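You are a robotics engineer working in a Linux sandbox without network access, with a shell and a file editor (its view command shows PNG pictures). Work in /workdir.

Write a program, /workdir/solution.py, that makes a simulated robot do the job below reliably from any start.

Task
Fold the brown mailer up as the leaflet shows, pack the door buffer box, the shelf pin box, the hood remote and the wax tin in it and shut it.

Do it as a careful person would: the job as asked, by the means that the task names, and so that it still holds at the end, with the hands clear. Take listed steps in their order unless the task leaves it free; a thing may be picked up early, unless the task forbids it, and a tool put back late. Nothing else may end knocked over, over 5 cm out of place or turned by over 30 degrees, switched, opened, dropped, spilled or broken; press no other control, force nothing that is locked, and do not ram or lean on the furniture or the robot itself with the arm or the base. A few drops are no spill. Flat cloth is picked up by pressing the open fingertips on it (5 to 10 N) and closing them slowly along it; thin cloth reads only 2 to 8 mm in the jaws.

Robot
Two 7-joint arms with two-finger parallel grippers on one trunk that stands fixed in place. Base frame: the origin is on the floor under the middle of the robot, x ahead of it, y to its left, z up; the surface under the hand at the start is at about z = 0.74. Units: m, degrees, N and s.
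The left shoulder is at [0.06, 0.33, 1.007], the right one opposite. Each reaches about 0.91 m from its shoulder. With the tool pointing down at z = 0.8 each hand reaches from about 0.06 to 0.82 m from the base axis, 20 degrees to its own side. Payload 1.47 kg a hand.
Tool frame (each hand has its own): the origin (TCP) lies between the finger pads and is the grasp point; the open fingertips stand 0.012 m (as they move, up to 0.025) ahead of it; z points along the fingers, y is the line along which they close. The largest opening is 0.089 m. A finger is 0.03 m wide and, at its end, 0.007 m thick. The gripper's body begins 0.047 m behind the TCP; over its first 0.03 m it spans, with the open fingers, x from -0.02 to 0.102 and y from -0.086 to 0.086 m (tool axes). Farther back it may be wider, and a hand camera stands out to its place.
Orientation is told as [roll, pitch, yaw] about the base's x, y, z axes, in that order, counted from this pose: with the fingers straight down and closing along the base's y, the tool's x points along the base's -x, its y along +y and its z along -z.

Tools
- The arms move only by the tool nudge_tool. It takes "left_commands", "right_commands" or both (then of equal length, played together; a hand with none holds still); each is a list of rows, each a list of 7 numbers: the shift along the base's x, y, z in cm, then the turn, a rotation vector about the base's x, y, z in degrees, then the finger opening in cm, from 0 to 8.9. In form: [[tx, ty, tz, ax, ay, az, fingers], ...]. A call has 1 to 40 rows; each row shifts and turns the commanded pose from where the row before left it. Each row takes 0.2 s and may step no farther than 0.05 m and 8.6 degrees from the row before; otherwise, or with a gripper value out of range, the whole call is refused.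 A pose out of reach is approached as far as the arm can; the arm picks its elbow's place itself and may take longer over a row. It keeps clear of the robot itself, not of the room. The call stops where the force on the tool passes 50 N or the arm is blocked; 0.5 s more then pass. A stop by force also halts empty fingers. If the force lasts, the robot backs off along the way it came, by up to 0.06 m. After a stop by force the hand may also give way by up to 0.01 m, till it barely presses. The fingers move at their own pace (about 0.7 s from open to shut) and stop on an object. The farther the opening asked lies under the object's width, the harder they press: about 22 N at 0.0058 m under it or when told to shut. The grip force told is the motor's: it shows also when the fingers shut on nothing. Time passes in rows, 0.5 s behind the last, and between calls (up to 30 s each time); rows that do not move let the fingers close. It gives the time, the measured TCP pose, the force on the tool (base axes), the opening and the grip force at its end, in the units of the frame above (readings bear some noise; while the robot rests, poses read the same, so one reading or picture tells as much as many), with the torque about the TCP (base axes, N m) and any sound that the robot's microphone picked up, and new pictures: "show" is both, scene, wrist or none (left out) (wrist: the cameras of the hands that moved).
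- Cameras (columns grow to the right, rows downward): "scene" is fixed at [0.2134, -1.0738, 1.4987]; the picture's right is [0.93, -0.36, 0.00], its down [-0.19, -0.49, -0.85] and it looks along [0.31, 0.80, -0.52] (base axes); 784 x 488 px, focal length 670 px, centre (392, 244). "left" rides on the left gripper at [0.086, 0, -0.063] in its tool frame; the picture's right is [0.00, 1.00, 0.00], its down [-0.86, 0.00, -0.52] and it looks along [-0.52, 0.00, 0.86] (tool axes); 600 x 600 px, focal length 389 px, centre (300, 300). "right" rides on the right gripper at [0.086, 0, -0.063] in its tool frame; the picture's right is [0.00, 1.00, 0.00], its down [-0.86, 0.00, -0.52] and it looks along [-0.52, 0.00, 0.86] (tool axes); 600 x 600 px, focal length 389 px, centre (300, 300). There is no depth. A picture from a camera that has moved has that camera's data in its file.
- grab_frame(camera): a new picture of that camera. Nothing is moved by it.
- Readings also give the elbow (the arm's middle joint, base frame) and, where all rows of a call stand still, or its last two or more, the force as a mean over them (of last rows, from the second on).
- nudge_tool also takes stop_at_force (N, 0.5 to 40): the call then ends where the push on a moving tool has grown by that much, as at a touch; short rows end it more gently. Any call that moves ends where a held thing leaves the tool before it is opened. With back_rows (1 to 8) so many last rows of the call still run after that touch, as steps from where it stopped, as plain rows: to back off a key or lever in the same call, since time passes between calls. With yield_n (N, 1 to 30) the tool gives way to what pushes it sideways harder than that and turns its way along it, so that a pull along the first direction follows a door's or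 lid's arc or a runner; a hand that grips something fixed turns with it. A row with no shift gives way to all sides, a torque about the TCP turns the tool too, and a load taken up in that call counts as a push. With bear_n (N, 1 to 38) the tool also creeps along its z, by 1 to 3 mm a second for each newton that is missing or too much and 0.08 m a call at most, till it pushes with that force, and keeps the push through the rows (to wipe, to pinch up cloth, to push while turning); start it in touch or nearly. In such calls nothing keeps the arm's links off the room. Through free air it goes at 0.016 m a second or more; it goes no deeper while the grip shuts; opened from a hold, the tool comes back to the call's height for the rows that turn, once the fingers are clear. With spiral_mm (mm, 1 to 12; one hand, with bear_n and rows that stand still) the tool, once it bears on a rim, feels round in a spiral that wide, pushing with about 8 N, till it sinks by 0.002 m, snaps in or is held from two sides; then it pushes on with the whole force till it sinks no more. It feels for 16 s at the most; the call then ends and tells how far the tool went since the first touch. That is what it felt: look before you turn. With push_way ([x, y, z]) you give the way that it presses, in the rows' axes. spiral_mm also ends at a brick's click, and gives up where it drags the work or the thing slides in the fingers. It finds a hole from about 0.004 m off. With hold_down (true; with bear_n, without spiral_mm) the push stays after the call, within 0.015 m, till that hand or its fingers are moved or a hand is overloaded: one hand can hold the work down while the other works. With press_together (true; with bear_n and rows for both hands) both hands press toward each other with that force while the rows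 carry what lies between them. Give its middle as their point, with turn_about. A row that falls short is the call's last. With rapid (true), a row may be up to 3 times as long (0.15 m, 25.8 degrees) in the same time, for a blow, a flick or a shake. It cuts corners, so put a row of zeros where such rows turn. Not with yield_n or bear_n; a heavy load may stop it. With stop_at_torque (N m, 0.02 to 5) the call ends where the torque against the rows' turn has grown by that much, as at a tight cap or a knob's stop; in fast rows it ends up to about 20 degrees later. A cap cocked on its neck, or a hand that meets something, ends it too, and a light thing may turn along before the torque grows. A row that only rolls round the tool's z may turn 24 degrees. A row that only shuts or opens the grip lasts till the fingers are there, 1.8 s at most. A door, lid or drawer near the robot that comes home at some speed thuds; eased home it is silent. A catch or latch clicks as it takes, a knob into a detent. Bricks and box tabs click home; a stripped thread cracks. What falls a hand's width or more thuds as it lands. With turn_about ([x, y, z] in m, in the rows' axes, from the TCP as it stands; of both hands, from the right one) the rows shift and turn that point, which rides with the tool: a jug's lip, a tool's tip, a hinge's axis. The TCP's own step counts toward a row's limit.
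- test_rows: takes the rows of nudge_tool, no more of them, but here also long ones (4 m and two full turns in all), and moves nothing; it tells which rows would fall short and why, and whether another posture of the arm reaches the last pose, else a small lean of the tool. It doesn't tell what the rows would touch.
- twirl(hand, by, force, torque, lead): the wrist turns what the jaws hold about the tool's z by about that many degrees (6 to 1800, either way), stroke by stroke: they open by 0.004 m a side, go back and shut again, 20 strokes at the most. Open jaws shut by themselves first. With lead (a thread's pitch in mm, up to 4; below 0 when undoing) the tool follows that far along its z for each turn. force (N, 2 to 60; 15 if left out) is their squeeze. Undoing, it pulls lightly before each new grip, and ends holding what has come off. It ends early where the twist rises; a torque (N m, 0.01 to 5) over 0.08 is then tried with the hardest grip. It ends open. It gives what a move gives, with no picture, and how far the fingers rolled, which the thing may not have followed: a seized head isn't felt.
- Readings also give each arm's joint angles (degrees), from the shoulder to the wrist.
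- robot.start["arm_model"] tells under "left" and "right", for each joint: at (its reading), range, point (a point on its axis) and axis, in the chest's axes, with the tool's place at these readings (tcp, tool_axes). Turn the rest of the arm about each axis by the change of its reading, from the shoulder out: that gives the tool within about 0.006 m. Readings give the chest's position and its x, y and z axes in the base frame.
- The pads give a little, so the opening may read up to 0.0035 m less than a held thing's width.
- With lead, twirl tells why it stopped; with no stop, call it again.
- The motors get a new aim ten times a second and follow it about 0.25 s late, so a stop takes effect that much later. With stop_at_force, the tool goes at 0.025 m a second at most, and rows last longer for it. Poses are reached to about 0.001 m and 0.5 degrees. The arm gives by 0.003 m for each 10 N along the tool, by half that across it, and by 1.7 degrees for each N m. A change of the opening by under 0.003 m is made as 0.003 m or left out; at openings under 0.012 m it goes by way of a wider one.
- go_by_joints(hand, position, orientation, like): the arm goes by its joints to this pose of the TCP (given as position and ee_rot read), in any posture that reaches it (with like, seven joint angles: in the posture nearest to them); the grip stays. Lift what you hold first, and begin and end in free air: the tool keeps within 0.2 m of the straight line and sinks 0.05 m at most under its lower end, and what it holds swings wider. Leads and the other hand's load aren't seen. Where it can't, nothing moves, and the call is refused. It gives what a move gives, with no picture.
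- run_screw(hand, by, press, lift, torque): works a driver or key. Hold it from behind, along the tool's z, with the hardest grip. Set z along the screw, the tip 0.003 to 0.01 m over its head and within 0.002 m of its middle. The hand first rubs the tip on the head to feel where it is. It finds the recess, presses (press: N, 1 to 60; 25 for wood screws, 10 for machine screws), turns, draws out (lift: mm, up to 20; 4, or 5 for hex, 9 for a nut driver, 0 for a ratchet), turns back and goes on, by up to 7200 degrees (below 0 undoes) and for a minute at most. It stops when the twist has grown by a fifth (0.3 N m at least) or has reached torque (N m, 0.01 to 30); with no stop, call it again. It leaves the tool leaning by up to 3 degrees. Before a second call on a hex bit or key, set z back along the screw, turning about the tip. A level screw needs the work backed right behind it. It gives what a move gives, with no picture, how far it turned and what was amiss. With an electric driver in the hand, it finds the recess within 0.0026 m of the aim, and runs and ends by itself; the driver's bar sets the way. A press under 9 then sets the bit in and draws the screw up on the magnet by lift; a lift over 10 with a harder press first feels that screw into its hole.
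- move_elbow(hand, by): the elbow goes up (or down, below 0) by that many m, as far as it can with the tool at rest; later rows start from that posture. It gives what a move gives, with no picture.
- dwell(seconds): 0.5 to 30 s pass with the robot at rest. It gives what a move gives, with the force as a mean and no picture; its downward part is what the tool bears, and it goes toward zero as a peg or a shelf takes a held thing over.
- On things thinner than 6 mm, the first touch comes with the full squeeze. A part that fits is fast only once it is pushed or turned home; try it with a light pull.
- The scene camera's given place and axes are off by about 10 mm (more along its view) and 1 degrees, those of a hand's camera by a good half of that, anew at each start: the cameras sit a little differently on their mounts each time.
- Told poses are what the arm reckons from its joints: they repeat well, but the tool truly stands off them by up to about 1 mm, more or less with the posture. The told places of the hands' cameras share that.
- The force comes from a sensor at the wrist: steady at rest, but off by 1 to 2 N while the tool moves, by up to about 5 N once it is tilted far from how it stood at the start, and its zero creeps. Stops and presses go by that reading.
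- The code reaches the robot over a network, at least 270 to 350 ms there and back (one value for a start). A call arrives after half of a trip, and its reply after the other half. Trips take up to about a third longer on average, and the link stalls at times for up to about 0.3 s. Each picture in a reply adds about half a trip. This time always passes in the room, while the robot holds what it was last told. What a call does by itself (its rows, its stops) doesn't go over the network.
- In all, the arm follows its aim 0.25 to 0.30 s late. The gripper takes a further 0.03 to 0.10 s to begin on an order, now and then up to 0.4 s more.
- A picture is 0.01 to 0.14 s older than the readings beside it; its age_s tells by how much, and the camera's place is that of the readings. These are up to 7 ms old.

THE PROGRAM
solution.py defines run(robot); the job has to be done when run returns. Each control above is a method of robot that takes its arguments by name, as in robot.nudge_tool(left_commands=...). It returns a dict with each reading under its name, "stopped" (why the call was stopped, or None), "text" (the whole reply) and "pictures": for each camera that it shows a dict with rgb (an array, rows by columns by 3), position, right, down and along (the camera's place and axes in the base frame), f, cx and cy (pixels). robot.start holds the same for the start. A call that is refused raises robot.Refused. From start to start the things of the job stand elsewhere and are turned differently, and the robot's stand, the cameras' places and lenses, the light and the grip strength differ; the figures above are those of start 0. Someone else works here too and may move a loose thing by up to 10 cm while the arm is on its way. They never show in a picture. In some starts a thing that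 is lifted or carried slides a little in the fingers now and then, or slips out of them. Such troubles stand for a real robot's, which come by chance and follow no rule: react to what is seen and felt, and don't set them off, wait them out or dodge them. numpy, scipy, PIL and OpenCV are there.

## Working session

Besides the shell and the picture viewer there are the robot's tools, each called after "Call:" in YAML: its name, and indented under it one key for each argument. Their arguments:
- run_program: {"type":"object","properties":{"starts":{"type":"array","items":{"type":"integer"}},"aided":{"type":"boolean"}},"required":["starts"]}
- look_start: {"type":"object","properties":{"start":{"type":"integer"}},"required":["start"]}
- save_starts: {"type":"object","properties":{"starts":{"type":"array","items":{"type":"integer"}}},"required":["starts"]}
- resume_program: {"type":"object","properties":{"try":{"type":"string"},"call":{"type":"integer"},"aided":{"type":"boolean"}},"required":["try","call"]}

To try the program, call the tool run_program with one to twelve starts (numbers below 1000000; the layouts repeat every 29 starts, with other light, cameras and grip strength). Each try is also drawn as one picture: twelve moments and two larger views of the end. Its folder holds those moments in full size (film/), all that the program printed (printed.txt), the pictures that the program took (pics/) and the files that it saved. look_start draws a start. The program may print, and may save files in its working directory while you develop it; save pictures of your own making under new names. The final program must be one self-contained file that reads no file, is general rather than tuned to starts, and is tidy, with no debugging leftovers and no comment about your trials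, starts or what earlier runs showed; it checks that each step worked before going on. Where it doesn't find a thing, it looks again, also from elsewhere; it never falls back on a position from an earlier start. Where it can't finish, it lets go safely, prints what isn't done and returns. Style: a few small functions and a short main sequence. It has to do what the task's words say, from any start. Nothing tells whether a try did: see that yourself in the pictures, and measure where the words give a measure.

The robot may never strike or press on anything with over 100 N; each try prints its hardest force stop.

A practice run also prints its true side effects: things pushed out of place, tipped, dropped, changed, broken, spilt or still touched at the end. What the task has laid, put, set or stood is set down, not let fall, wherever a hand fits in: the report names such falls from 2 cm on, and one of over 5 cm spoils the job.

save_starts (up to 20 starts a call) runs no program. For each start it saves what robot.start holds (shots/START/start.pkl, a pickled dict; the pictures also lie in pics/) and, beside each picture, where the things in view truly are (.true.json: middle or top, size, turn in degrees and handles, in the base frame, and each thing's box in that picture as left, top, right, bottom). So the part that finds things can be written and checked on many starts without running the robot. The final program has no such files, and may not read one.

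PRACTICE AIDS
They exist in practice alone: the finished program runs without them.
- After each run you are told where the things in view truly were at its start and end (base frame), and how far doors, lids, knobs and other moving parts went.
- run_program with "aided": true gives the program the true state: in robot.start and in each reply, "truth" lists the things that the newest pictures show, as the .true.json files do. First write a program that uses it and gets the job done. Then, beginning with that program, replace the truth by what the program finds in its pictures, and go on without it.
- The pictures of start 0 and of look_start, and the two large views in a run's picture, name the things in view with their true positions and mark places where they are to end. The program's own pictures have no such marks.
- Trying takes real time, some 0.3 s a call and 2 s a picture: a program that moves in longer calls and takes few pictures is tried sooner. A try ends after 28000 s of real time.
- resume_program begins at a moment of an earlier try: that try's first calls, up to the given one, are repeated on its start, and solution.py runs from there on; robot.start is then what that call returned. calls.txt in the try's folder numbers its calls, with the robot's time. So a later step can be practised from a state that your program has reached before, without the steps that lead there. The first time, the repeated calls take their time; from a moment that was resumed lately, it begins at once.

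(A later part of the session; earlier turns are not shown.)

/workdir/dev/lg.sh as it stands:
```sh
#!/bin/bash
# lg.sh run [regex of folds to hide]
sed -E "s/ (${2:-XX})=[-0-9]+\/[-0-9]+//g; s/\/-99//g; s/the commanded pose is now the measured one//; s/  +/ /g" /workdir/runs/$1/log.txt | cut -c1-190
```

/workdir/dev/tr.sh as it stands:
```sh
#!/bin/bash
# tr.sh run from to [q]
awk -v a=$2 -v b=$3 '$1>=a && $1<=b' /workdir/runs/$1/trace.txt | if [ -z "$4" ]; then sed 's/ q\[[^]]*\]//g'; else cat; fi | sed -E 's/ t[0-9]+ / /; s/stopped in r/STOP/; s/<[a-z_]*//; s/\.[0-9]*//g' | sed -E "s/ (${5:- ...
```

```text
truly, parts that move: brown mailer left front ear turns from 90 (shut) to 0 (open) degrees: -0 at the start, -0.4 to 135.1 on the way, 62.3 at the end; brown mailer front wall turns from 90 (shut) to 0 (open) degrees: 0 at the start, 0 to 134.3 on the way, 69 at the end; brown mailer right front ear turns from 90 (shut) to 0 (open) degrees: -0 at the start, -0.4 to 134.7 on the way, 78.6 at the end; brown mailer right inner wall turns from 90 (shut) to 0 (open) degrees: 0 at the start, 0 to 109.2 on the way, 59.2 at the end; brown mailer right wall top turns from 90 (shut) to 0 (open) degrees: 0 at the start, -0.9 to 98.1 on the way, 48.5 at the end; brown mailer right outer wall turns from 90 (shut) to 0 (open) degrees: -0 at the start, -0 to 90.4 on the way, 51.6 at the end; brown mailer left outer wall turns from 90 (shut) to 0 (open) degrees: -0 at the start, -0.2 to 0.8 on the way, 0.2 at the end; brown mailer left wall top turns from 90 (shut) to 0 (open) degrees: 0 at the start, -0.1 to 1.1 on the way, 0.6 at the end
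FAILED

start 588: the program ran to its end; ended at 883 s after 341 calls; force stops 0; side effects: none; picture: runs/076_start588/film.png
truly, at the start (base frame, m): brown mailer middle [0.51, 0.035, 0.741], turned -99.0 degrees; door buffer box middle [0.775, -0.165, 0.748], turned 95.0 degrees; brown mailer inside top [0.514, 0.034, 0.743], turned -99.0 degrees; shelf pin box middle [0.487, 0.358, 0.749], turned -75.0 degrees; hood remote middle [0.636, -0.237, 0.748], turned 44.0 degrees; wax tin middle [0.701, 0.195, 0.749], turned -161.0 degrees; brown mailer right inner wall middle [0.479, -0.162, 0.741], turned to 0.0 degrees (shut 90.0, open 0.0); brown mailer right wall top middle [0.485, -0.128, 0.741], turned to 0.0 degrees (shut 90.0, open 0.0); brown mailer right outer wall middle [0.49, -0.093, 0.741], turned to -0.0 degrees (shut 90.0, open 0.0); brown mailer right front ear middle [0.403, -0.071, 0.741], turned to -0.0 degrees (shut 90.0, open 0.0); brown mailer left front ear middle [0.441, 0.169, 0.741], turned to -0.0 degrees (shut 90.0, open 0.0); brown mailer right back ear middle [0.58, -0.098, 0.741], turned to 0.0 degrees (shut 90.0, open 0.0); brown mailer left wall top middle [0.536, 0.198, 0.741], turned to 0.0 degrees (shut 90.0, open 0.0); brown mailer left outer wall middle [0.53, 0.163, 0.741], turned to -0.0 degrees (shut 90.0, open 0.0); brown mailer left inner wall middle [0.541, 0.232, 0.741], turned to 0.0 degrees (shut 90.0, open 0.0); brown mailer front wall middle [0.421, 0.049, 0.741], turned to 0.0 degrees (shut 90.0, open 0.0)
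truly, at the end (base frame, m): brown mailer middle [0.578, 0.036, 0.741], turned -98.0 degrees; door buffer box middle [0.71, -0.317, 0.748], turned 94.0 degrees; brown mailer inside top [0.582, 0.035, 0.743], turned -98.0 degrees; shelf pin box middle [0.485, 0.417, 0.749], turned -76.0 degrees; hood remote middle [0.636, -0.237, 0.748], turned 44.0 degrees; wax tin middle [0.702, 0.23, 0.749], turned -161.0 degrees; brown mailer right lid wing middle [0.634, -0.084, 0.862], turned to 1.1 degrees (shut 90.0, open 0.0); brown mailer right wall top middle [0.565, -0.059, 0.805], turned to 75.1 degrees (shut 90.0, open 0.0); brown mailer right front ear middle [0.528, -0.053, 0.775], turned to 89.6 degrees (shut 90.0, open 0.0); brown mailer right outer wall middle [0.564, -0.062, 0.773], turned to 89.7 degrees (shut 90.0, open 0.0); brown mailer right inner wall middle [0.565, -0.055, 0.775], turned to 104.0 degrees (shut 90.0, open 0.0); brown mailer left lid wing middle [0.666, 0.134, 0.862], turned to 0.0 degrees (shut 90.0, open 0.0); brown mailer right back ear middle [0.601, -0.064, 0.775], turned to 89.8 degrees (shut 90.0, open 0.0); brown mailer left front ear middle [0.556, 0.139, 0.775], turned to 79.6 degrees (shut 90.0, open 0.0); brown mailer tuck flap middle [0.659, 0.024, 0.946], turned to 0.0 degrees (shut 90.0, open 0.0); brown mailer left inner wall middle [0.607, 0.233, 0.742], turned to 0.0 degrees (shut 90.0, open 0.0)
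truly, parts that move: brown mailer right inner wall turns from 90 (shut) to 0 (open) degrees: 0 at the start, 0 to 110.2 on the way, 104 at the end; brown mailer right wall top turns from 90 (shut) to 0 (open) degrees: 0 at the start, -0.6 to 98.6 on the way, 75.1 at the end; brown mailer right outer wall turns from 90 (shut) to 0 (open) degrees: -0 at the start, -0.2 to 90.4 on the way, 89.7 at the end; brown mailer right front ear turns from 90 (shut) to 0 (open) degrees: -0 at the start, -1.1 to 138.9 on the way, 89.6 at the end; brown mailer left front ear turns from 90 (shut) to 0 (open) degrees: -0 at the start, -1.1 to 137.2 on the way, 79.6 at the end; brown mailer right back ear turns from 90 (shut) to 0 (open) degrees: 0 at the start, -1.1 to 134.5 on the way, 89.8 at the end; brown mailer left wall top turns from 90 (shut) to 0 (open) degrees: 0 at the start, -0.1 to 0 on the way, -0.1 at the end; brown mailer left outer wall turns from 90 (shut) to 0 (open) degrees: -0 at the start, -0 to 0.7 on the way, 0.4 at the end
FAILED

start 591: the program ran to its end; ended at 896 s after 333 calls; force stops 0; side effects: none; picture: runs/076_start591/film.png
truly, at the start (base frame, m): brown mailer middle [0.558, -0.044, 0.741], turned -106.0 degrees; door buffer box middle [0.725, -0.304, 0.748], turned 145.0 degrees; brown mailer inside top [0.562, -0.045, 0.743], turned -106.0 degrees; shelf pin box middle [0.835, 0.205, 0.749], turned -15.0 degrees; hood remote middle [0.597, -0.361, 0.748], turned -70.0 degrees; wax tin middle [0.473, 0.245, 0.749], turned -75.0 degrees; brown mailer left front ear middle [0.506, 0.097, 0.741], turned to -0.0 degrees (shut 90.0, open 0.0); brown mailer front wall middle [0.471, -0.019, 0.741], turned to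 0.0 degrees (shut 90.0, open 0.0); brown mailer left outer wall middle [0.594, 0.081, 0.741], turned to -0.0 degrees (shut 90.0, open 0.0); brown mailer left wall top middle [0.604, 0.115, 0.741], turned to 0.0 degrees (shut 90.0, open 0.0); brown mailer left inner wall middle [0.613, 0.148, 0.741], turned to 0.0 degrees (shut 90.0, open 0.0); brown mailer right inner wall middle [0.504, -0.235, 0.741], turned to 0.0 degrees (shut 90.0, open 0.0); brown mailer right front ear middle [0.439, -0.136, 0.741], turned to -0.0 degrees (shut 90.0, open 0.0); brown mailer right wall top middle [0.513, -0.202, 0.741], turned to 0.0 degrees (shut 90.0, open 0.0); brown mailer right outer wall middle [0.523, -0.169, 0.741], turned to -0.0 degrees (shut 90.0, open 0.0); brown mailer left back ear middle [0.677, 0.048, 0.741], turned to 0.0 degrees (shut 90.0, open 0.0)
truly, at the end (base frame, m): brown mailer middle [0.538, -0.205, 0.785], turned -104.0 degrees; door buffer box middle [0.725, -0.304, 0.748], turned 145.0 degrees; brown mailer inside top [0.541, -0.206, 0.783], turned -104.0 degrees; shelf pin box middle [0.701, 0.217, 0.749], turned -14.0 degrees; hood remote middle [0.597, -0.361, 0.748], turned -70.0 degrees; wax tin middle [0.473, 0.331, 0.749], turned -76.0 degrees; brown mailer right front ear middle [0.51, -0.301, 0.843], turned to 79.1 degrees (shut 90.0, open 0.0); brown mailer right inner wall middle [0.562, -0.34, 0.836], turned to 75.7 degrees (shut 90.0, open 0.0); brown mailer front wall middle [0.513, -0.199, 0.856], turned to 69.6 degrees (shut 90.0, open 0.0); brown mailer right wall top middle [0.538, -0.352, 0.818], turned to 4.8 degrees (shut 90.0, open 0.0); brown mailer right outer wall middle [0.525, -0.325, 0.8], turned to 48.1 degrees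 (shut 90.0, open 0.0); brown mailer left front ear middle [0.558, -0.1, 0.845], turned to 61.9 degrees (shut 90.0, open 0.0); brown mailer back wall middle [0.607, -0.222, 0.748], turned to 60.0 degrees (shut 90.0, open 0.0); brown mailer right lid wing middle [0.664, -0.351, 0.769], turned to 1.3 degrees (shut 90.0, open 0.0); brown mailer lid middle [0.69, -0.244, 0.769], turned to 0.6 degrees (shut 90.0, open 0.0); brown mailer left outer wall middle [0.571, -0.08, 0.787], turned to 4.4 degrees (shut 90.0, open 0.0)
truly, parts that move: brown mailer left front ear turns from 90 (shut) to 0 (open) degrees: -0 at the start, -0.9 to 136.7 on the way, 61.9 at the end; brown mailer front wall turns from 90 (shut) to 0 (open) degrees: 0 at the start, 0 to 134.5 on the way, 69.6 at the end; brown mailer left outer wall turns from 90 (shut) to 0 (open) degrees: -0 at the start, -0 to 17.3 on the way, 4.4 at the end; brown mailer left wall top turns from 90 (shut) to 0 (open) degrees: 0 at the start, -0.2 to 6.1 on the way, 3 at the end; brown mailer left inner wall turns from 90 (shut) to 0 (open) degrees: 0 at the start, 0 to 3.2 on the way, 3.2 at the end; brown mailer right inner wall turns from 90 (shut) to 0 (open) degrees: 0 at the start, 0 to 127.4 on the way, 75.7 at the end; brown mailer right front ear turns from 90 (shut) to 0 (open) degrees: -0 at the start, -0.9 to 136.8 on the way, 79.1 at the end; brown mailer right wall top turns from 90 (shut) to 0 (open) degrees: 0 at the start, -12.5 to 98.5 on the way, 4.8 at the end
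FAILED

start 592: the program ran to its end; ended at 947 s after 348 calls; force stops 0; side effects: none; picture: runs/076_start592/film.png
truly, at the start (base frame, m): brown mailer middle [0.524, 0.02, 0.741], turned -84.0 degrees; door buffer box middle [0.565, -0.295, 0.748], turned 115.0 degrees; brown mailer inside top [0.528, 0.02, 0.743], turned -84.0 degrees; shelf pin box middle [0.659, 0.27, 0.749], turned 62.0 degrees; hood remote middle [0.778, -0.258, 0.748], turned 92.0 degrees; wax tin middle [0.596, 0.382, 0.749], turned -95.0 degrees; brown mailer right front ear middle [0.448, -0.11, 0.741], turned to -0.0 degrees (shut 90.0, open 0.0); brown mailer right wall top middle [0.541, -0.144, 0.741], turned to 0.0 degrees (shut 90.0, open 0.0); brown mailer left front ear middle [0.423, 0.131, 0.741], turned to -0.0 degrees (shut 90.0, open 0.0); brown mailer right outer wall middle [0.538, -0.109, 0.741], turned to -0.0 degrees (shut 90.0, open 0.0); brown mailer right inner wall middle [0.545, -0.178, 0.741], turned to 0.0 degrees (shut 90.0, open 0.0); brown mailer left outer wall middle [0.511, 0.149, 0.741], turned to -0.0 degrees (shut 90.0, open 0.0); brown mailer left wall top middle [0.507, 0.184, 0.741], turned to 0.0 degrees (shut 90.0, open 0.0); brown mailer left inner wall middle [0.504, 0.218, 0.741], turned to 0.0 degrees (shut 90.0, open 0.0); brown mailer front wall middle [0.434, 0.011, 0.741], turned to 0.0 degrees (shut 90.0, open 0.0); brown mailer left back ear middle [0.6, 0.15, 0.741], turned to 0.0 degrees (shut 90.0, open 0.0)
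truly, at the end (base frame, m): brown mailer middle [0.489, 0.012, 0.741], turned -90.0 degrees; door buffer box middle [0.591, -0.297, 0.748], turned 116.0 degrees; brown mailer inside top [0.493, 0.012, 0.743], turned -90.0 degrees; shelf pin box middle [0.659, 0.27, 0.749], turned 62.0 degrees; hood remote middle [0.713, -0.295, 0.748], turned 94.0 degrees; wax tin middle [0.596, 0.382, 0.749], turned -95.0 degrees; brown mailer right lid wing middle [0.589, -0.099, 0.855], turned to 1.1 degrees (shut 90.0, open 0.0); brown mailer left lid wing middle [0.59, 0.122, 0.855], turned to 0.0 degrees (shut 90.0, open 0.0); brown mailer right wall top middle [0.488, -0.126, 0.793], turned to 48.8 degrees (shut 90.0, open 0.0); brown mailer right inner wall middle [0.488, -0.096, 0.806], turned to 62.6 degrees (shut 90.0, open 0.0); brown mailer left inner wall middle [0.489, 0.211, 0.742], turned to 0.1 degrees (shut 90.0, open 0.0); brown mailer right outer wall middle [0.488, -0.107, 0.766], turned to 50.1 degrees (shut 90.0, open 0.0); brown mailer right back ear middle [0.534, -0.087, 0.779], turned to 80.0 degrees (shut 90.0, open 0.0); brown mailer left wall top middle [0.489, 0.177, 0.742], turned to -0.0 degrees (shut 90.0, open 0.0); brown mailer left back ear middle [0.535, 0.113, 0.779], turned to 76.3 degrees (shut 90.0, open 0.0); brown mailer left front ear middle [0.443, 0.112, 0.779], turned to 79.7 degrees (shut 90.0, open 0.0)
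truly, parts that move: brown mailer right front ear turns from 90 (shut) to 0 (open) degrees: -0 at the start, -1 to 138.9 on the way, 80.9 at the end; brown mailer right wall top turns from 90 (shut) to 0 (open) degrees: 0 at the start, -0.7 to 98.6 on the way, 48.8 at the end; brown mailer left front ear turns from 90 (shut) to 0 (open) degrees: -0 at the start, -1 to 136.3 on the way, 79.7 at the end; brown mailer right outer wall turns from 90 (shut) to 0 (open) degrees: -0 at the start, -0.1 to 91 on the way, 50.1 at the end; brown mailer right inner wall turns from 90 (shut) to 0 (open) degrees: 0 at the start, 0 to 110.9 on the way, 62.6 at the end; brown mailer left outer wall turns from 90 (shut) to 0 (open) degrees: -0 at the start, -0.2 to 0.8 on the way, 0.5 at the end; brown mailer left wall top turns from 90 (shut) to 0 (open) degrees: 0 at the start, -0.1 to 0 on the way, -0 at the end; brown mailer left inner wall turns from 90 (shut) to 0 (open) degrees: 0 at the start, 0 to 0.1 on the way, 0.1 at the end
FAILED

start 593: the program ran to its end; ended at 652 s after 247 calls; force stops 0; side effects: none; picture: runs/076_start593/film.png
truly, at the start (base frame, m): brown mailer middle [0.584, -0.102, 0.741], turned -63.0 degrees; door buffer box middle [0.666, -0.427, 0.748], turned -109.0 degrees; brown mailer inside top [0.587, -0.101, 0.743], turned -63.0 degrees; shelf pin box middle [0.567, 0.193, 0.749], turned -73.0 degrees; hood remote middle [0.521, -0.466, 0.748], turned -118.0 degrees; wax tin middle [0.717, 0.163, 0.749], turned 145.0 degrees; brown mailer left inner wall middle [0.494, 0.075, 0.741], turned to 0.0 degrees (shut 90.0, open 0.0); brown mailer left wall top middle [0.509, 0.045, 0.741], turned to 0.0 degrees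 (shut 90.0, open 0.0); brown mailer left outer wall middle [0.525, 0.014, 0.741], turned to -0.0 degrees (shut 90.0, open 0.0); brown mailer left back ear middle [0.609, 0.046, 0.741], turned to 0.0 degrees (shut 90.0, open 0.0); brown mailer left front ear middle [0.449, -0.035, 0.741], turned to -0.0 degrees (shut 90.0, open 0.0); brown mailer left lid wing middle [0.695, 0.077, 0.741], turned to 0.0 degrees (shut 90.0, open 0.0); brown mailer back wall middle [0.665, -0.061, 0.741], turned to -0.0 degrees (shut 90.0, open 0.0); brown mailer front wall middle [0.503, -0.143, 0.741], turned to 0.0 degrees (shut 90.0, open 0.0); brown mailer right front ear middle [0.559, -0.251, 0.741], turned to -0.0 degrees (shut 90.0, open 0.0); brown mailer lid middle [0.744, -0.021, 0.741], turned to -0.0 degrees (shut 90.0, open 0.0)
truly, at the end (base frame, m): brown mailer middle [0.555, -0.227, 0.788], turned -102.0 degrees; door buffer box middle [0.666, -0.428, 0.748], turned -109.0 degrees; brown mailer inside top [0.559, -0.227, 0.786], turned -102.0 degrees; shelf pin box middle [0.603, 0.228, 0.749], turned -72.0 degrees; hood remote middle [0.521, -0.466, 0.748], turned -118.0 degrees; wax tin middle [0.717, 0.163, 0.749], turned 145.0 degrees; brown mailer right front ear middle [0.536, -0.325, 0.847], turned to 80.0 degrees (shut 90.0, open 0.0); brown mailer front wall middle [0.536, -0.223, 0.862], turned to 69.4 degrees (shut 90.0, open 0.0); brown mailer right inner wall middle [0.589, -0.362, 0.835], turned to 74.8 degrees (shut 90.0, open 0.0); brown mailer right wall top middle [0.564, -0.374, 0.818], turned to 3.4 degrees (shut 90.0, open 0.0); brown mailer right outer wall middle [0.549, -0.347, 0.803], turned to 48.6 degrees (shut 90.0, open 0.0); brown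 mailer left front ear middle [0.578, -0.13, 0.847], turned to 79.9 degrees (shut 90.0, open 0.0); brown mailer back wall middle [0.621, -0.241, 0.746], turned to 60.6 degrees (shut 90.0, open 0.0); brown mailer right lid wing middle [0.684, -0.367, 0.759], turned to 1.4 degrees (shut 90.0, open 0.0); brown mailer lid middle [0.707, -0.259, 0.759], turned to 0.7 degrees (shut 90.0, open 0.0); brown mailer left outer wall middle [0.585, -0.1, 0.791], turned to 6.5 degrees (shut 90.0, open 0.0)
truly, parts that move: brown mailer left inner wall turns from 90 (shut) to 0 (open) degrees: 0 at the start, 0 to 7.1 on the way, 7.1 at the end; brown mailer left wall top turns from 90 (shut) to 0 (open) degrees: 0 at the start, -0.1 to 7.9 on the way, 1.3 at the end; brown mailer left outer wall turns from 90 (shut) to 0 (open) degrees: -0 at the start, -0.1 to 19 on the way, 6.5 at the end; brown mailer left back ear turns from 90 (shut) to 0 (open) degrees: 0 at the start, -2.4 to 134.2 on the way, 79.2 at the end; brown mailer left front ear turns from 90 (shut) to 0 (open) degrees: -0 at the start, -0.5 to 140 on the way, 79.9 at the end; brown mailer left lid wing turns from 90 (shut) to 0 (open) degrees: 0 at the start, 0 to 0 on the way, -0 at the end; brown mailer back wall turns from 90 (shut) to 0 (open) degrees: -0 at the start, -0 to 71.1 on the way, 60.6 at the end; brown mailer front wall turns from 90 (shut) to 0 (open) degrees: 0 at the start, 0 to 134.3 on the way, 69.4 at the end
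FAILED

start 594: the program ran to its end; ended at 1237 s after 478 calls; force stops 0; side effects: none; picture: runs/076_start594/film.png
truly, at the start (base frame, m): brown mailer middle [0.575, 0.01, 0.741], turned -73.0 degrees; door buffer box middle [0.695, -0.349, 0.748], turned 75.0 degrees; brown mailer inside top [0.578, 0.011, 0.743], turned -73.0 degrees; shelf pin box middle [0.582, 0.305, 0.749], turned -54.0 degrees; hood remote middle [0.804, -0.167, 0.748], turned 81.0 degrees; wax tin middle [0.742, 0.252, 0.749], turned 157.0 degrees; brown mailer right inner wall middle [0.633, -0.181, 0.741], turned to 0.0 degrees (shut 90.0, open 0.0); brown mailer right wall top middle [0.623, -0.148, 0.741], turned to 0.0 degrees (shut 90.0, open 0.0); brown mailer right outer wall middle [0.613, -0.115, 0.741], turned to -0.0 degrees (shut 90.0, open 0.0); brown mailer right front ear middle [0.525, -0.132, 0.741], turned to -0.0 degrees (shut 90.0, open 0.0); brown mailer right back ear middle [0.695, -0.08, 0.741], turned to 0.0 degrees (shut 90.0, open 0.0); brown mailer left front ear middle [0.454, 0.099, 0.741], turned to -0.0 degrees (shut 90.0, open 0.0); brown mailer front wall middle [0.488, -0.017, 0.741], turned to 0.0 degrees (shut 90.0, open 0.0); brown mailer left inner wall middle [0.516, 0.2, 0.741], turned to 0.0 degrees (shut 90.0, open 0.0); brown mailer left wall top middle [0.526, 0.167, 0.741], turned to 0.0 degrees (shut 90.0, open 0.0); brown mailer left outer wall middle [0.536, 0.134, 0.741], turned to -0.0 degrees (shut 90.0, open 0.0)
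truly, at the end (base frame, m): brown mailer right wall top middle [0.515, -0.095, 0.804], turned to 93.6 degrees (shut 90.0, open 0.0); brown mailer right outer wall middle [0.515, -0.098, 0.773], turned to 89.6 degrees (shut 90.0, open 0.0); brown mailer right lid wing middle [0.516, -0.087, 0.779], turned to 89.0 degrees (shut 90.0, open 0.0); brown mailer right inner wall middle [0.515, -0.091, 0.773], turned to 85.7 degrees (shut 90.0, open 0.0); brown mailer lid middle [0.517, 0.0, 0.802], turned to 91.5 degrees (shut 90.0, open 0.0); brown mailer left wall top middle [0.519, 0.096, 0.805], turned to 86.4 degrees (shut 90.0, open 0.0); brown mailer front wall middle [0.457, 0.002, 0.773], turned to 89.5 degrees (shut 90.0, open 0.0); brown mailer tuck flap middle [0.46, 0.001, 0.772], turned to 88.1 degrees (shut 90.0, open 0.0); brown mailer back wall middle [0.575, -0.001, 0.773], turned to 90.8 degrees (shut 90.0, open 0.0); brown mailer left outer wall middle [0.519, 0.099, 0.773], turned to 89.6 degrees (shut 90.0, open 0.0); brown mailer left lid wing middle [0.519, 0.088, 0.779], turned to 89.1 degrees (shut 90.0, open 0.0); brown mailer left inner wall middle [0.518, 0.092, 0.774], turned to 93.0 degrees (shut 90.0, open 0.0)
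truly, parts that move: brown mailer right inner wall turns from 90 (shut) to 0 (open) degrees: 0 at the start, 0 to 109.1 on the way, 85.7 at the end; brown mailer right wall top turns from 90 (shut) to 0 (open) degrees: 0 at the start, -0.1 to 99 on the way, 93.6 at the end; brown mailer right outer wall turns from 90 (shut) to 0 (open) degrees: -0 at the start, -0.2 to 90.4 on the way, 89.6 at the end; brown mailer right front ear turns from 90 (shut) to 0 (open) degrees: -0 at the start, -2 to 140.5 on the way, 89.5 at the end; brown mailer right back ear turns from 90 (shut) to 0 (open) degrees: 0 at the start, -1 to 133.2 on the way, 89.5 at the end; brown mailer left front ear turns from 90 (shut) to 0 (open) degrees: -0 at the start, -2 to 134.1 on the way, 89.5 at the end; brown mailer front wall turns from 90 (shut) to 0 (open) degrees: 0 at the start, 0 to 135.7 on the way, 89.5 at the end; brown mailer left inner wall turns from 90 (shut) to 0 (open) degrees: 0 at the start, 0 to 108 on the way, 93 at the end
DONE

start 595: the program ran to its end; ended at 849 s after 314 calls; force stops 0; side effects: none; picture: runs/076_start595/film.png
truly, at the start (base frame, m): brown mailer middle [0.544, 0.028, 0.741], turned -92.0 degrees; door buffer box middle [0.767, -0.259, 0.748], turned 37.0 degrees; brown mailer inside top [0.548, 0.028, 0.743], turned -92.0 degrees; shelf pin box middle [0.66, 0.296, 0.749], turned -99.0 degrees; hood remote middle [0.787, -0.136, 0.748], turned 121.0 degrees; wax tin middle [0.789, 0.282, 0.749], turned -147.0 degrees; brown mailer right front ear middle [0.45, -0.09, 0.741], turned to -0.0 degrees (shut 90.0, open 0.0); brown mailer right wall top middle [0.538, -0.137, 0.741], turned to 0.0 degrees (shut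 90.0, open 0.0); brown mailer right outer wall middle [0.539, -0.102, 0.741], turned to -0.0 degrees (shut 90.0, open 0.0); brown mailer right inner wall middle [0.537, -0.171, 0.741], turned to 0.0 degrees (shut 90.0, open 0.0); brown mailer left front ear middle [0.459, 0.152, 0.741], turned to -0.0 degrees (shut 90.0, open 0.0); brown mailer left inner wall middle [0.551, 0.227, 0.741], turned to 0.0 degrees (shut 90.0, open 0.0); brown mailer left wall top middle [0.55, 0.193, 0.741], turned to 0.0 degrees (shut 90.0, open 0.0); brown mailer left outer wall middle [0.549, 0.158, 0.741], turned to -0.0 degrees (shut 90.0, open 0.0); brown mailer front wall middle [0.454, 0.031, 0.741], turned to 0.0 degrees (shut 90.0, open 0.0); brown mailer right back ear middle [0.629, -0.097, 0.741], turned to 0.0 degrees (shut 90.0, open 0.0)
truly, at the end (base frame, m): brown mailer middle [0.526, -0.069, 0.786], turned -109.0 degrees; door buffer box middle [0.705, -0.259, 0.748], turned 38.0 degrees; brown mailer inside top [0.529, -0.07, 0.784], turned -109.0 degrees; shelf pin box middle [0.66, 0.296, 0.749], turned -99.0 degrees; hood remote middle [0.595, -0.261, 0.748], turned 122.0 degrees; wax tin middle [0.706, 0.379, 0.749], turned -147.0 degrees; brown mailer left front ear middle [0.556, 0.034, 0.846], turned to 61.1 degrees (shut 90.0, open 0.0); brown mailer left wall top middle [0.578, 0.087, 0.787], turned to 0.8 degrees (shut 90.0, open 0.0); brown mailer left inner wall middle [0.59, 0.119, 0.788], turned to 0.9 degrees (shut 90.0, open 0.0); brown mailer left outer wall middle [0.567, 0.054, 0.786], turned to 0.1 degrees (shut 90.0, open 0.0); brown mailer front wall middle [0.503, -0.062, 0.858], turned to 70.1 degrees (shut 90.0, open 0.0); brown mailer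 left back ear middle [0.621, 0.012, 0.77], turned to 60.8 degrees (shut 90.0, open 0.0); brown mailer right wall top middle [0.517, -0.215, 0.819], turned to 18.1 degrees (shut 90.0, open 0.0); brown mailer right inner wall middle [0.539, -0.196, 0.832], turned to 78.9 degrees (shut 90.0, open 0.0); brown mailer right front ear middle [0.492, -0.163, 0.844], turned to 79.7 degrees (shut 90.0, open 0.0); brown mailer right outer wall middle [0.505, -0.188, 0.801], turned to 49.3 degrees (shut 90.0, open 0.0)
truly, parts that move: brown mailer right front ear turns from 90 (shut) to 0 (open) degrees: -0 at the start, -1.7 to 137.8 on the way, 79.7 at the end; brown mailer right wall top turns from 90 (shut) to 0 (open) degrees: 0 at the start, -0.7 to 98.1 on the way, 18.1 at the end; brown mailer right outer wall turns from 90 (shut) to 0 (open) degrees: -0 at the start, -0.2 to 90.4 on the way, 49.3 at the end; brown mailer right inner wall turns from 90 (shut) to 0 (open) degrees: 0 at the start, 0 to 136.3 on the way, 78.9 at the end; brown mailer left front ear turns from 90 (shut) to 0 (open) degrees: -0 at the start, -1.7 to 135.4 on the way, 61.1 at the end; brown mailer left inner wall turns from 90 (shut) to 0 (open) degrees: 0 at the start, 0 to 1.3 on the way, 0.9 at the end; brown mailer left wall top turns from 90 (shut) to 0 (open) degrees: 0 at the start, -0.1 to 11.1 on the way, 0.8 at the end; brown mailer left outer wall turns from 90 (shut) to 0 (open) degrees: -0 at the start, -0.1 to 6.1 on the way, 0.1 at the end
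FAILED

start 596: the program ran to its end; ended at 933 s after 354 calls; force stops 2, the hardest at 56 N; side effects: none; picture: runs/076_start596/film.png
truly, at the start (base frame, m): brown mailer middle [0.562, 0.023, 0.741], turned -72.0 degrees; door buffer box middle [0.764, -0.176, 0.748], turned 61.0 degrees; brown mailer inside top [0.566, 0.025, 0.743], turned -72.0 degrees; shelf pin box middle [0.61, 0.279, 0.749], turned -60.0 degrees; hood remote middle [0.669, -0.3, 0.748], turned 103.0 degrees; wax tin middle [0.808, 0.278, 0.749], turned -30.0 degrees
truly, at the end (base frame, m): brown mailer middle [0.519, 0.067, 0.741], turned -89.0 degrees; door buffer box middle [0.58, -0.364, 0.748], turned 60.0 degrees; brown mailer inside top [0.523, 0.067, 0.743], turned -89.0 degrees; shelf pin box middle [0.618, 0.352, 0.749], turned -60.0 degrees; hood remote middle [0.669, -0.3, 0.748], turned 103.0 degrees; wax tin middle [0.712, 0.294, 0.749], turned -31.0 degrees; brown mailer left lid wing middle [0.623, 0.179, 0.853], turned to 0.0 degrees (shut 90.0, open 0.0); brown mailer right lid wing middle [0.626, -0.042, 0.853], turned to 1.2 degrees (shut 90.0, open 0.0); brown mailer right inner wall middle [0.521, -0.086, 0.792], turned to 52.8 degrees (shut 90.0, open 0.0); brown mailer right wall top middle [0.521, -0.094, 0.76], turned to 42.0 degrees (shut 90.0, open 0.0); brown mailer left inner wall middle [0.516, 0.266, 0.742], turned to 0.0 degrees (shut 90.0, open 0.0); brown mailer left back ear middle [0.565, 0.168, 0.779], turned to 78.3 degrees (shut 90.0, open 0.0); brown mailer left wall top middle [0.516, 0.232, 0.742], turned to -0.1 degrees (shut 90.0, open 0.0); brown mailer right back ear middle [0.568, -0.033, 0.779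], turned to 76.3 degrees (shut 90.0, open 0.0); brown mailer left front ear middle [0.472, 0.166, 0.779], turned to 79.6 degrees (shut 90.0, open 0.0); brown mailer right front ear middle [0.475, -0.033, 0.779], turned to 79.4 degrees (shut 90.0, open 0.0)
truly, parts that move: brown mailer left inner wall turns from 90 (shut) to 0 (open) degrees: 0 at the start, 0 to 0.1 on the way, 0 at the end; brown mailer left front ear turns from 90 (shut) to 0 (open) degrees: -0 at the start, -1.3 to 136.3 on the way, 79.6 at the end; brown mailer left wall top turns from 90 (shut) to 0 (open) degrees: 0 at the start, -0.1 to 0 on the way, -0.1 at the end; brown mailer left outer wall turns from 90 (shut) to 0 (open) degrees: -0 at the start, -0 to 0.4 on the way, 0 at the end; brown mailer right inner wall turns from 90 (shut) to 0 (open) degrees: 0 at the start, 0 to 110.4 on the way, 52.8 at the end; brown mailer left back ear turns from 90 (shut) to 0 (open) degrees: 0 at the start, -2.5 to 135.2 on the way, 78.3 at the end; brown mailer right wall top turns from 90 (shut) to 0 (open) degrees: 0 at the start, -0.6 to 98.4 on the way, 42 at the end; brown mailer right outer wall turns from 90 (shut) to 0 (open) degrees: -0 at the start, -0 to 90.4 on the way, 7.4 at the end
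FAILED

start 597: the program ran to its end; ended at 903 s after 343 calls; force stops 1, the hardest at 53 N; side effects: none; picture: runs/076_start597/film.png
truly, at the start (base frame, m): brown mailer middle [0.547, -0.216, 0.741], turned -76.0 degrees; door buffer box middle [0.802, -0.386, 0.748], turned 34.0 degrees; brown mailer inside top [0.551, -0.215, 0.743], turned -76.0 degrees; shelf pin box middle [0.544, 0.235, 0.749], turned 167.0 degrees; hood remote middle [0.62, -0.505, 0.748], turned 174.0 degrees; wax tin middle [0.713, 0.023, 0.749], turned 47.0 degrees; brown mailer right front ear middle [0.49, -0.355, 0.741], turned to -0.0 degrees (shut 90.0, open 0.0); brown mailer right outer wall middle [0.578, -0.342, 0.741], turned to -0.0 degrees (shut 90.0, open 0.0); brown mailer right wall top middle [0.587, -0.376, 0.741], turned to 0.0 degrees (shut 90.0, open 0.0); brown mailer front wall middle [0.46, -0.237, 0.741], turned to 0.0 degrees (shut 90.0, open 0.0); brown mailer right inner wall middle [0.595, -0.409, 0.741], turned to 0.0 degrees (shut 90.0, open 0.0); brown mailer right back ear middle [0.663, -0.312, 0.741], turned to 0.0 degrees (shut 90.0, open 0.0); brown mailer left inner wall middle [0.499, -0.023, 0.741], turned to 0.0 degrees (shut 90.0, open 0.0); brown mailer back wall middle [0.635, -0.194, 0.741], turned to -0.0 degrees (shut 90.0, open 0.0); brown mailer left front ear middle [0.432, -0.12, 0.741], turned to -0.0 degrees (shut 90.0, open 0.0); brown mailer left wall top middle [0.508, -0.056, 0.741], turned to 0.0 degrees (shut 90.0, open 0.0)
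truly, at the end (base frame, m): brown mailer middle [0.489, -0.061, 0.741], turned -90.0 degrees; door buffer box middle [0.713, -0.377, 0.748], turned 35.0 degrees; shelf pin box middle [0.584, 0.234, 0.749], turned 166.0 degrees; hood remote middle [0.481, 0.0, 0.751], turned 91.0 degrees; brown mailer right lid wing middle [0.561, -0.171, 0.862], turned to 1.3 degrees (shut 90.0, open 0.0); brown mailer right wall top middle [0.488, -0.156, 0.806], turned to 69.7 degrees (shut 90.0, open 0.0); brown mailer right outer wall middle [0.488, -0.159, 0.773], turned to 89.6 degrees (shut 90.0, open 0.0); brown mailer tuck flap middle [0.57, -0.061, 0.946], turned to -0.0 degrees (shut 90.0, open 0.0); brown mailer right front ear middle [0.452, -0.156, 0.775], turned to 89.5 degrees (shut 90.0, open 0.0); brown mailer right inner wall middle [0.488, -0.151, 0.776], turned to 106.6 degrees (shut 90.0, open 0.0); brown mailer lid middle [0.561, -0.061, 0.861], turned to 1.4 degrees (shut 90.0, open 0.0); brown mailer left inner wall middle [0.489, 0.063, 0.807], turned to 61.3 degrees (shut 90.0, open 0.0); brown mailer front wall middle [0.426, -0.06, 0.772], turned to 82.7 degrees (shut 90.0, open 0.0); brown mailer left outer wall middle [0.489, 0.062, 0.762], turned to 39.3 degrees (shut 90.0, open 0.0); yellow t-shirt middle [0.645, 0.65, 0.742], its own corners (two of the hem, then the upper outer ends) [[0.454, 0.483, 0.742], [0.427, 0.783, 0.743], [0.726, 0.889, 0.743], [0.766, 0.43, 0.743]], the middle of its top edge [0.824, 0.666, 0.742], 100% lying open; brown mailer left front ear middle [0.451, 0.04, 0.775], turned to 77.7 degrees (shut 90.0, open 0.0)
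truly, parts that move: brown mailer right front ear turns from 90 (shut) to 0 (open) degrees: -0 at the start, -1.4 to 137.8 on the way, 89.5 at the end; brown mailer right outer wall turns from 90 (shut) to 0 (open) degrees: -0 at the start, -0.2 to 90.7 on the way, 89.6 at the end; brown mailer right wall top turns from 90 (shut) to 0 (open) degrees: 0 at the start, -0.8 to 98.6 on the way, 69.7 at the end; brown mailer front wall turns from 90 (shut) to 0 (open) degrees: 0 at the start, 0 to 135.3 on the way, 82.7 at the end; brown mailer right inner wall turns from 90 (shut) to 0 (open) degrees: 0 at the start, 0 to 110.3 on the way, 106.6 at the end; brown mailer right back ear turns from 90 (shut) to 0 (open) degrees: 0 at the start, -1 to 133.3 on the way, 89.5 at the end; brown mailer left inner wall turns from 90 (shut) to 0 (open) degrees: 0 at the start, 0 to 110.6 on the way, 61.3 at the end; brown mailer back wall turns from 90 (shut) to 0 (open) degrees: -0 at the start, -0 to 82.9 on the way, 82.8 at the end
FAILED

start 598: the program ran to its end; ended at 739 s after 305 calls; force stops 0; side effects: none; picture: runs/076_start598/film.png
truly, at the start (base frame, m): brown mailer middle [0.571, -0.023, 0.741], turned -108.0 degrees; door buffer box middle [0.865, -0.226, 0.748], turned -99.0 degrees; brown mailer inside top [0.575, -0.024, 0.743], turned -108.0 degrees; shelf pin box middle [0.531, 0.276, 0.749], turned 168.0 degrees; hood remote middle [0.458, -0.359, 0.748], turned -60.0 degrees; wax tin middle [0.804, 0.167, 0.749], turned -153.0 degrees; brown mailer left front ear middle [0.525, 0.12, 0.741], turned to -0.0 degrees (shut 90.0, open 0.0); brown mailer front wall middle [0.485, 0.005, 0.741], turned to 0.0 degrees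 (shut 90.0, open 0.0); brown mailer left outer wall middle [0.612, 0.1, 0.741], turned to -0.0 degrees (shut 90.0, open 0.0); brown mailer left wall top middle [0.623, 0.133, 0.741], turned to 0.0 degrees (shut 90.0, open 0.0); brown mailer left inner wall middle [0.634, 0.166, 0.741], turned to 0.0 degrees (shut 90.0, open 0.0); brown mailer right front ear middle [0.448, -0.11, 0.741], turned to -0.0 degrees (shut 90.0, open 0.0); brown mailer right inner wall middle [0.508, -0.212, 0.741], turned to 0.0 degrees (shut 90.0, open 0.0); brown mailer right wall top middle [0.519, -0.18, 0.741], turned to 0.0 degrees (shut 90.0, open 0.0); brown mailer right outer wall middle [0.53, -0.146, 0.741], turned to -0.0 degrees (shut 90.0, open 0.0); brown mailer left back ear middle [0.694, 0.064, 0.741], turned to 0.0 degrees (shut 90.0, open 0.0)
truly, at the end (base frame, m): brown mailer middle [0.549, -0.206, 0.783], turned -121.0 degrees; brown mailer inside top [0.553, -0.208, 0.781], turned -121.0 degrees; shelf pin box middle [0.583, 0.276, 0.749], turned 168.0 degrees; hood remote middle [0.586, -0.363, 0.748], turned -60.0 degrees; wax tin middle [0.706, 0.242, 0.749], turned -153.0 degrees; brown mailer right front ear middle [0.493, -0.29, 0.842], turned to 78.7 degrees (shut 90.0, open 0.0); brown mailer front wall middle [0.524, -0.192, 0.853], turned to 69.2 degrees (shut 90.0, open 0.0); brown mailer right inner wall middle [0.531, -0.341, 0.836], turned to 68.1 degrees (shut 90.0, open 0.0); brown mailer right wall top middle [0.506, -0.347, 0.817], turned to 16.3 degrees (shut 90.0, open 0.0); brown mailer right outer wall middle [0.502, -0.318, 0.799], turned to 46.3 degrees (shut 90.0, open 0.0); brown mailer right back ear middle [0.553, -0.326, 0.773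], turned to 77.4 degrees (shut 90.0, open 0.0); brown mailer left front ear middle [0.597, -0.11, 0.843], turned to 61.7 degrees (shut 90.0, open 0.0); brown mailer back wall middle [0.611, -0.243, 0.749], turned to 59.3 degrees (shut 90.0, open 0.0); brown mailer right lid wing middle [0.629, -0.382, 0.772], turned to 0.9 degrees (shut 90.0, open 0.0); brown mailer lid middle [0.685, -0.287, 0.772], turned to 0.7 degrees (shut 90.0, open 0.0); brown mailer left outer wall middle [0.617, -0.096, 0.786], turned to 5.1 degrees (shut 90.0, open 0.0)
truly, parts that move: brown mailer left front ear turns from 90 (shut) to 0 (open) degrees: -0 at the start, -0.9 to 136.4 on the way, 61.7 at the end; brown mailer front wall turns from 90 (shut) to 0 (open) degrees: 0 at the start, 0 to 134.6 on the way, 69.2 at the end; brown mailer left outer wall turns from 90 (shut) to 0 (open) degrees: -0 at the start, -0.1 to 18.5 on the way, 5.1 at the end; brown mailer left wall top turns from 90 (shut) to 0 (open) degrees: 0 at the start, -0.1 to 5.6 on the way, 3.4 at the end; brown mailer left inner wall turns from 90 (shut) to 0 (open) degrees: 0 at the start, 0 to 3.4 on the way, 3.4 at the end; brown mailer right front ear turns from 90 (shut) to 0 (open) degrees: -0 at the start, -0.9 to 137.9 on the way, 78.7 at the end; brown mailer right inner wall turns from 90 (shut) to 0 (open) degrees: 0 at the start, 0 to 114.8 on the way, 68.1 at the end; brown mailer right wall top turns from 90 (shut) to 0 (open) degrees: 0 at the start, -0.7 to 70.9 on the way, 16.3 at the end
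FAILED
```

```bash
cd /workdir; for s in 580 582 583 588 591 592 593 594 595 596 597 598; do echo -n "$s: "; dev/lg.sh 076_start$s | grep -A7 -m1 'fold_side' | grep "walls\|roll_in\|click" | sed 's/\[.*//' | tr '\n' ' '; echo; done; for s in 580 583; do n=$(grep roll_in runs/076_start$s/trace.txt | head -1 | cut -d' ' -f1); dev/tr.sh 076_start$s $((n-2)) $((n+15)) "" 'feR|beR|oL|toL|iL|l' | sed -E 's/ \|l \[[^]]*\] F\[[^]]*\] w[0-9]+//'; done
```

```text
580:  walls 87/88 81/81   walls 90/92 88/81   roll_in True  walls 87/88 83/83   walls 90/92 88/89  
582:  walls 85/84 83/55   walls 91/92 86/55   roll_in True  walls 85/84 83/66   walls 91/92 88/66  
583:  walls 85/85 84/56   walls 92/92 88/56   roll_in False  walls 87/87 85/85   walls 91/92 89/90  
588:  walls 84/86 84/56   walls 90/91 86/56   roll_in False  walls 86/87 81/82   walls 91/92 87/87  
591:  walls 84/84 83/84   walls 91/92 89/89   roll_in False  walls 86/86 83/83   walls 92/92 88/89  
592:  walls 89/89 79/55   walls 90/90 87/55   roll_in True  walls 88/88 80/81   walls 91/92 87/88  
593:  walls 87/88 82/82   walls 90/92 88/88   roll_in True  walls 85/87 83/66   walls 89/90 88/66  
594:  walls 82/84 81/56   walls 88/91 89/56   roll_in False  walls 85/88 80/81   walls 84/88 88/90  
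595:  walls 84/85 86/85   walls 92/92 89/85   roll_in False  walls 83/84 86/86   walls 92/92 90/86  
596:  walls 86/88 81/81   walls 92/92 88/88   roll_in False  walls 86/89 80/81   walls 91/92 87/81  
597:  walls 84/85 83/57   walls 90/91 87/57   roll_in True  roll_in True 
598:  walls 87/87 83/83   walls 91/91 87/88   roll_in True  walls 89/88 82/66   walls 91/92 89/66  
173 draw_ears |L [0 95 49] F[-0 0 6] w12 T[2 3] -0 iR=20 feL=86 beL=83 oR=38 f=92 b=89
175 roll_in |R [-8 -90 69] F[-2 -4 11] w0 T[2 3] 0 toR=50 iR=29 feL=86 beL=82 oR=90 f=92 b=89
176 roll_in |R [-7 -89 67] F[-3 -8 32] w0 T[2 3] 0 toR=68 iR=25 feL=86 beL=82 oR=90 f=92 b=89
177 roll_in |R [-7 -89 68] F[-2 -0 10] w0 T[2 3] 0 toR=67 iR=24 feL=86 beL=82 oR=90 f=92 b=89
178 roll_in |R [-8 -84 14] F[-0 1 1] w34 T[2 3] -0 iR=60 oR=89 toR=98 feL=84 beL=81 f=91 b=89
179 roll_in |R [-7 -94 14] F[0 3 4] w9 T[3 0] 0 iR=111 oR=90 toR=70 feL=81 beL=78 f=91 b=89
180 grip |R [-7 -94 14] F[-0 2 4] w9 T[3 0] 0 iR=110 oR=90 toR=70 feL=81 beL=78 f=91 b=89
181 grip |R [-8 -94 16] F[0 0 0] w44 T[3 0] 0 iR=110 oR=90 toR=69 feL=81 beL=78 f=91 b=89
182 roll_in |R [-8 -96 125] F[0 -0 0] w44 T[3 0] -0 feL=82 beL=78 iR=62 toR=51 f=92 b=89
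183 grip |R [-8 -96 125] F[0 0 0] w0 T[3 0] -0 feL=82 beL=78 iR=62 toR=51 f=92 b=89
184 roll_in |R [-8 -95 78] F[0 0 0] w0 T[3 0] 0 iR=62 feL=82 beL=78 toR=51 oR=51 f=92 b=89
185 roll_in |R [-8 -95 65] F[0 0 1] w0 T[3 0] 0 iR=65 feL=82 beL=78 toR=55 oR=50 f=92 b=89
186 roll_in |R [-8 -95 64] F[-2 -3 45] w0 T[3 0] 0 iR=66 feL=82 beL=78 toR=54 oR=50 f=92 b=89
187 let_up |R [-3 -94 74] F[-0 -0 0] w0 T[3 0] 0 iR=62 feL=82 beL=78 toR=52 oR=50 f=92 b=90
188 let_up |R [-8 -95 113] F[-0 0 0] w0 T[3 0] 0 feL=82 beL=78 iR=62 toR=52 oR=50 f=92 b=90
189 let_up |L [1 95 51] F[0 1 3] w14 T[3 0] -0 feL=82 beL=79 iR=62 toR=52 f=90 b=87
190 let_up |L [-2 96 97] F[0 0 -0] w14 T[3 0] 0 iR=60 feL=81 toR=51 beL=78 oR=50 f=69 b=67
200 draw_ears |L [-1 94 50] F[-0 -0 6] w14 T[-0 2] -0 iR=21 feL=85 beL=84 oR=38 f=92 b=89
202 roll_in |R [-7 -90 69] F[-3 -3 10] w0 T[-0 2] -0 toR=58 iR=29 feL=84 beL=83 oR=90 f=92 b=89
203 roll_in |R [-7 -89 67] F[-3 -9 31] w0 T[-0 2] -0 toR=68 iR=25 feL=84 beL=83 oR=90 f=92 b=89
204 let_up |R [-3 -85 74] F[-1 -1 0] w0 T[-0 2] -0 iR=26 toR=44 feL=84 beL=83 oR=90 f=92 b=89
205 let_up |R [-7 -89 117] F[-0 -0 -0] w0 T[-0 2] -0 feL=84 beL=83 iR=21 toR=34 f=92 b=89
206 let_up |L [-1 94 51] F[0 0 2] w14 T[-0 2] -0 feL=85 beL=84 iR=21 toR=34 f=91 b=87
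207 let_up |L [-1 94 99] F[-0 0 0] w14 T[-0 2] -0 iR=21 feL=79 beL=79 toR=34 oR=50 f=69 b=66
208 travel |L [7 254 237] F[-0 -0 0] w89 |R [17 -255 239] F[-0 -0 -0] w89 T[-0 2] -0 iR=21 toR=34 beL=79 feL=79 oR=50 b=66 f=69
209 jump |R [17 -255 237] F[-0 0 -0] w89 T[-0 2] -0 iR=21 toR=34 beL=79 feL=79 oR=50 b=66 f=69
212 travel |L [-16 254 104] F[-0 -0 0] w30 |R [-14 -255 106] F[-0 0 -0] w30 T[0 1] 0 iR=21 toR=34 oR=50 feL=79 beL=79 f=69 b=66
213 come_down |L [-0 34 19] F[-0 0 -0] w30 T[0 1] 0 feL=79 beL=79 f=69 b=66 iR=21 toR=34
214 touch |L [-0 34 11] F[-0 0 -0] w30 T[0 1] 0 feL=79 beL=79 f=69 b=66 iR=21 toR=34
215 touch STOP |L [-0 34 9] F[-0 0 0] w30 T[0 1] 0 feL=79 beL=79 f=69 b=66 iR=21 toR=34
216 bear |L [0 34 9] F[-0 -2 24] w32 T[1 1] 0 feL=79 beL=79 f=69 b=66 iR=21 toR=34
217 raise_flap |R [-5 -191 87] F[-0 -0 -0] w0 T[1 1] 0 iR=21 feL=79 beL=79 f=69 toR=34 b=66 oR=50
```

```bash
cd /workdir; dev/lg.sh 076_start582 'feR|beR|l|feL|beL' | tail -7; H='feR|beR|oL|toL|iL|l|feL|beL'; n=$(grep roll_in runs/076_start582/trace.txt | tail -1 | cut -d' ' -f1); dev/tr.sh 076_start582 $((n-10)) $((n+8)) "" $H | sed -E 's/ \|l \[[^]]*\] F\[[^]]*\] w[0-9]+//'; n=$(grep roll_in runs/076_start593/trace.txt | tail -1 | cut -d' ' -f1); dev/tr.sh 076_start593 $((n-6)) $((n+6)) "" $H | sed -E 's/ \|l \[[^]]*\] F\[[^]]*\] w[0-9]+//'
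```

```text
== 231 fold_side -1 t=580
 walls 85/84 83/66 [-0. 1.3]
 walls 91/92 88/66 [0.5 0.4]
 SHORT 258 right [2.3 7.2 9.6] [ 0.8 -0.4 0. ] [ 0.2 -1. -0.2] [ 146. -41. -114. 123. -51. 50. -116.]
 SHORT 259 right [-2.1 -8. -9.2] [-0.9 0.4 -0.1] [ 0.7 1.4 -2.4] [ 134. -33. -97. 120. -38. 62. -123.]
 roll_in False
FAILED Failed('the mailer is not as it should be') ['guarded:1633', 'f:1733', 'do_job:1729', 'fold_side:1339', 'check:799']
249 touch STOP |L [-0 99 66] F[-0 0 0] w89 T[-0 1] 0 toR=41 iR=60 oR=48 f=70 b=66
250 draw_ears |L [-1 93 49] F[-0 1 5] w14 T[-0 1] 0 toR=41 iR=60 oR=47 f=92 b=89
252 roll_in |R [-8 -89 67] F[0 0 0] w0 T[-0 1] 0 iR=70 toR=47 oR=54 f=92 b=89
253 roll_in |R [-8 -89 64] F[1 -4 17] w0 T[-0 1] 0 iR=73 toR=46 oR=54 f=92 b=89
254 roll_in |R [-8 -91 65] F[-0 -0 0] w0 T[-0 1] 0 iR=73 toR=46 oR=52 f=92 b=89
255 roll_in |R [-5 -78 31] F[-2 -0 21] w59 T[-0 2] 0 iR=120 oR=80 f=92 b=89
256 roll_in |R [-5 -86 27] F[0 8 14] w57 T[-0 -5] 0 iR=121 oR=82 f=92 b=89
257 grip |R [-5 -86 26] F[0 7 14] w56 T[-1 -6] 0 iR=121 oR=82 toR=2 f=92 b=89
258 grip |R [-5 -87 26] F[0 -1 -0] w56 T[-1 -7] 0 iR=124 oR=82 f=92 b=89
259 roll_in |R [-7 -96 129] F[0 1 -2] w56 T[-3 -33] -0 iR=121 oR=64 toR=-5 f=85 b=84
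260 let_up |R [-7 -96 130] F[0 -0 -0] w56 T[-2 -33] -0 iR=121 oR=64 toR=-5 f=85 b=84
261 let_up |R [-7 -96 179] F[0 0 0] w56 T[-3 -37] 0 iR=121 oR=59 toR=-5 f=84 b=84
262 let_up |L [-2 94 46] F[-0 1 -0] w14 T[-3 -37] -0 iR=121 oR=59 toR=-5 f=85 b=84
263 let_up |L [-2 94 96] F[-0 0 0] w14 T[-3 -36] 0 iR=121 oR=59 toR=-5 f=85 b=84
264 travel |L [9 255 237] F[-0 0 -0] w89 |R [16 -254 238] F[0 0 -0] w89 T[48 -167] -15 f=70 iR=72 toR=10 oR=50 b=60
265 jump |R [16 -254 237] F[0 -0 -0] w89 T[48 -167] -15 f=70 iR=72 toR=10 oR=50 b=60
226 roll_in |R [-8 -88 64] F[1 -5 22] w0 T[0 0] 0 iR=76 toR=42 oR=61 f=91 b=89
227 roll_in |R [-8 -89 65] F[-0 1 5] w0 T[0 0] 0 iR=76 toR=42 oR=61 f=91 b=89
228 roll_in |R [-7 -79 26] F[-1 2 16] w61 T[1 1] 0 iR=120 oR=79 f=91 b=89
229 roll_in |R [-7 -88 22] F[1 8 10] w60 T[-0 -8] 0 iR=122 oR=80 f=91 b=90
230 grip |R [-7 -88 22] F[0 8 10] w60 T[-0 -8] 0 iR=122 oR=81 f=91 b=90
231 grip |R [-7 -88 22] F[0 2 1] w59 T[-0 -8] 0 iR=127 oR=81 toR=-6 f=91 b=90
232 roll_in |R [-8 -94 127] F[-0 2 -1] w60 T[-0 -31] 0 iR=126 oR=57 toR=-10 f=84 b=84
233 let_up |R [-8 -94 127] F[-0 2 -0] w60 T[-0 -31] 1 iR=126 oR=57 toR=-10 f=84 b=84
234 let_up |R [-8 -94 177] F[-0 0 -0] w59 T[-0 -40] 1 iR=127 oR=46 toR=-10 f=80 b=80
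235 let_up |L [-2 92 46] F[0 0 0] w14 T[-0 -40] 1 iR=127 oR=46 toR=-10 f=80 b=80
236 let_up |L [-2 92 96] F[0 0 -1] w14 T[-0 -31] 0 iR=126 oR=57 toR=-11 f=80 b=80
237 travel |L [15 254 237] F[-0 0 0] w88 |R [9 -255 233] F[0 0 0] w89 T[37 -163] -12 f=69 iR=75 toR=3 oR=49 b=61
238 travel |L [15 254 237] F[-0 0 -0] w88 |R [9 -254 237] F[0 0 0] w89 T[37 -163] -12 f=69 iR=75 toR=3 oR=49 b=61
```

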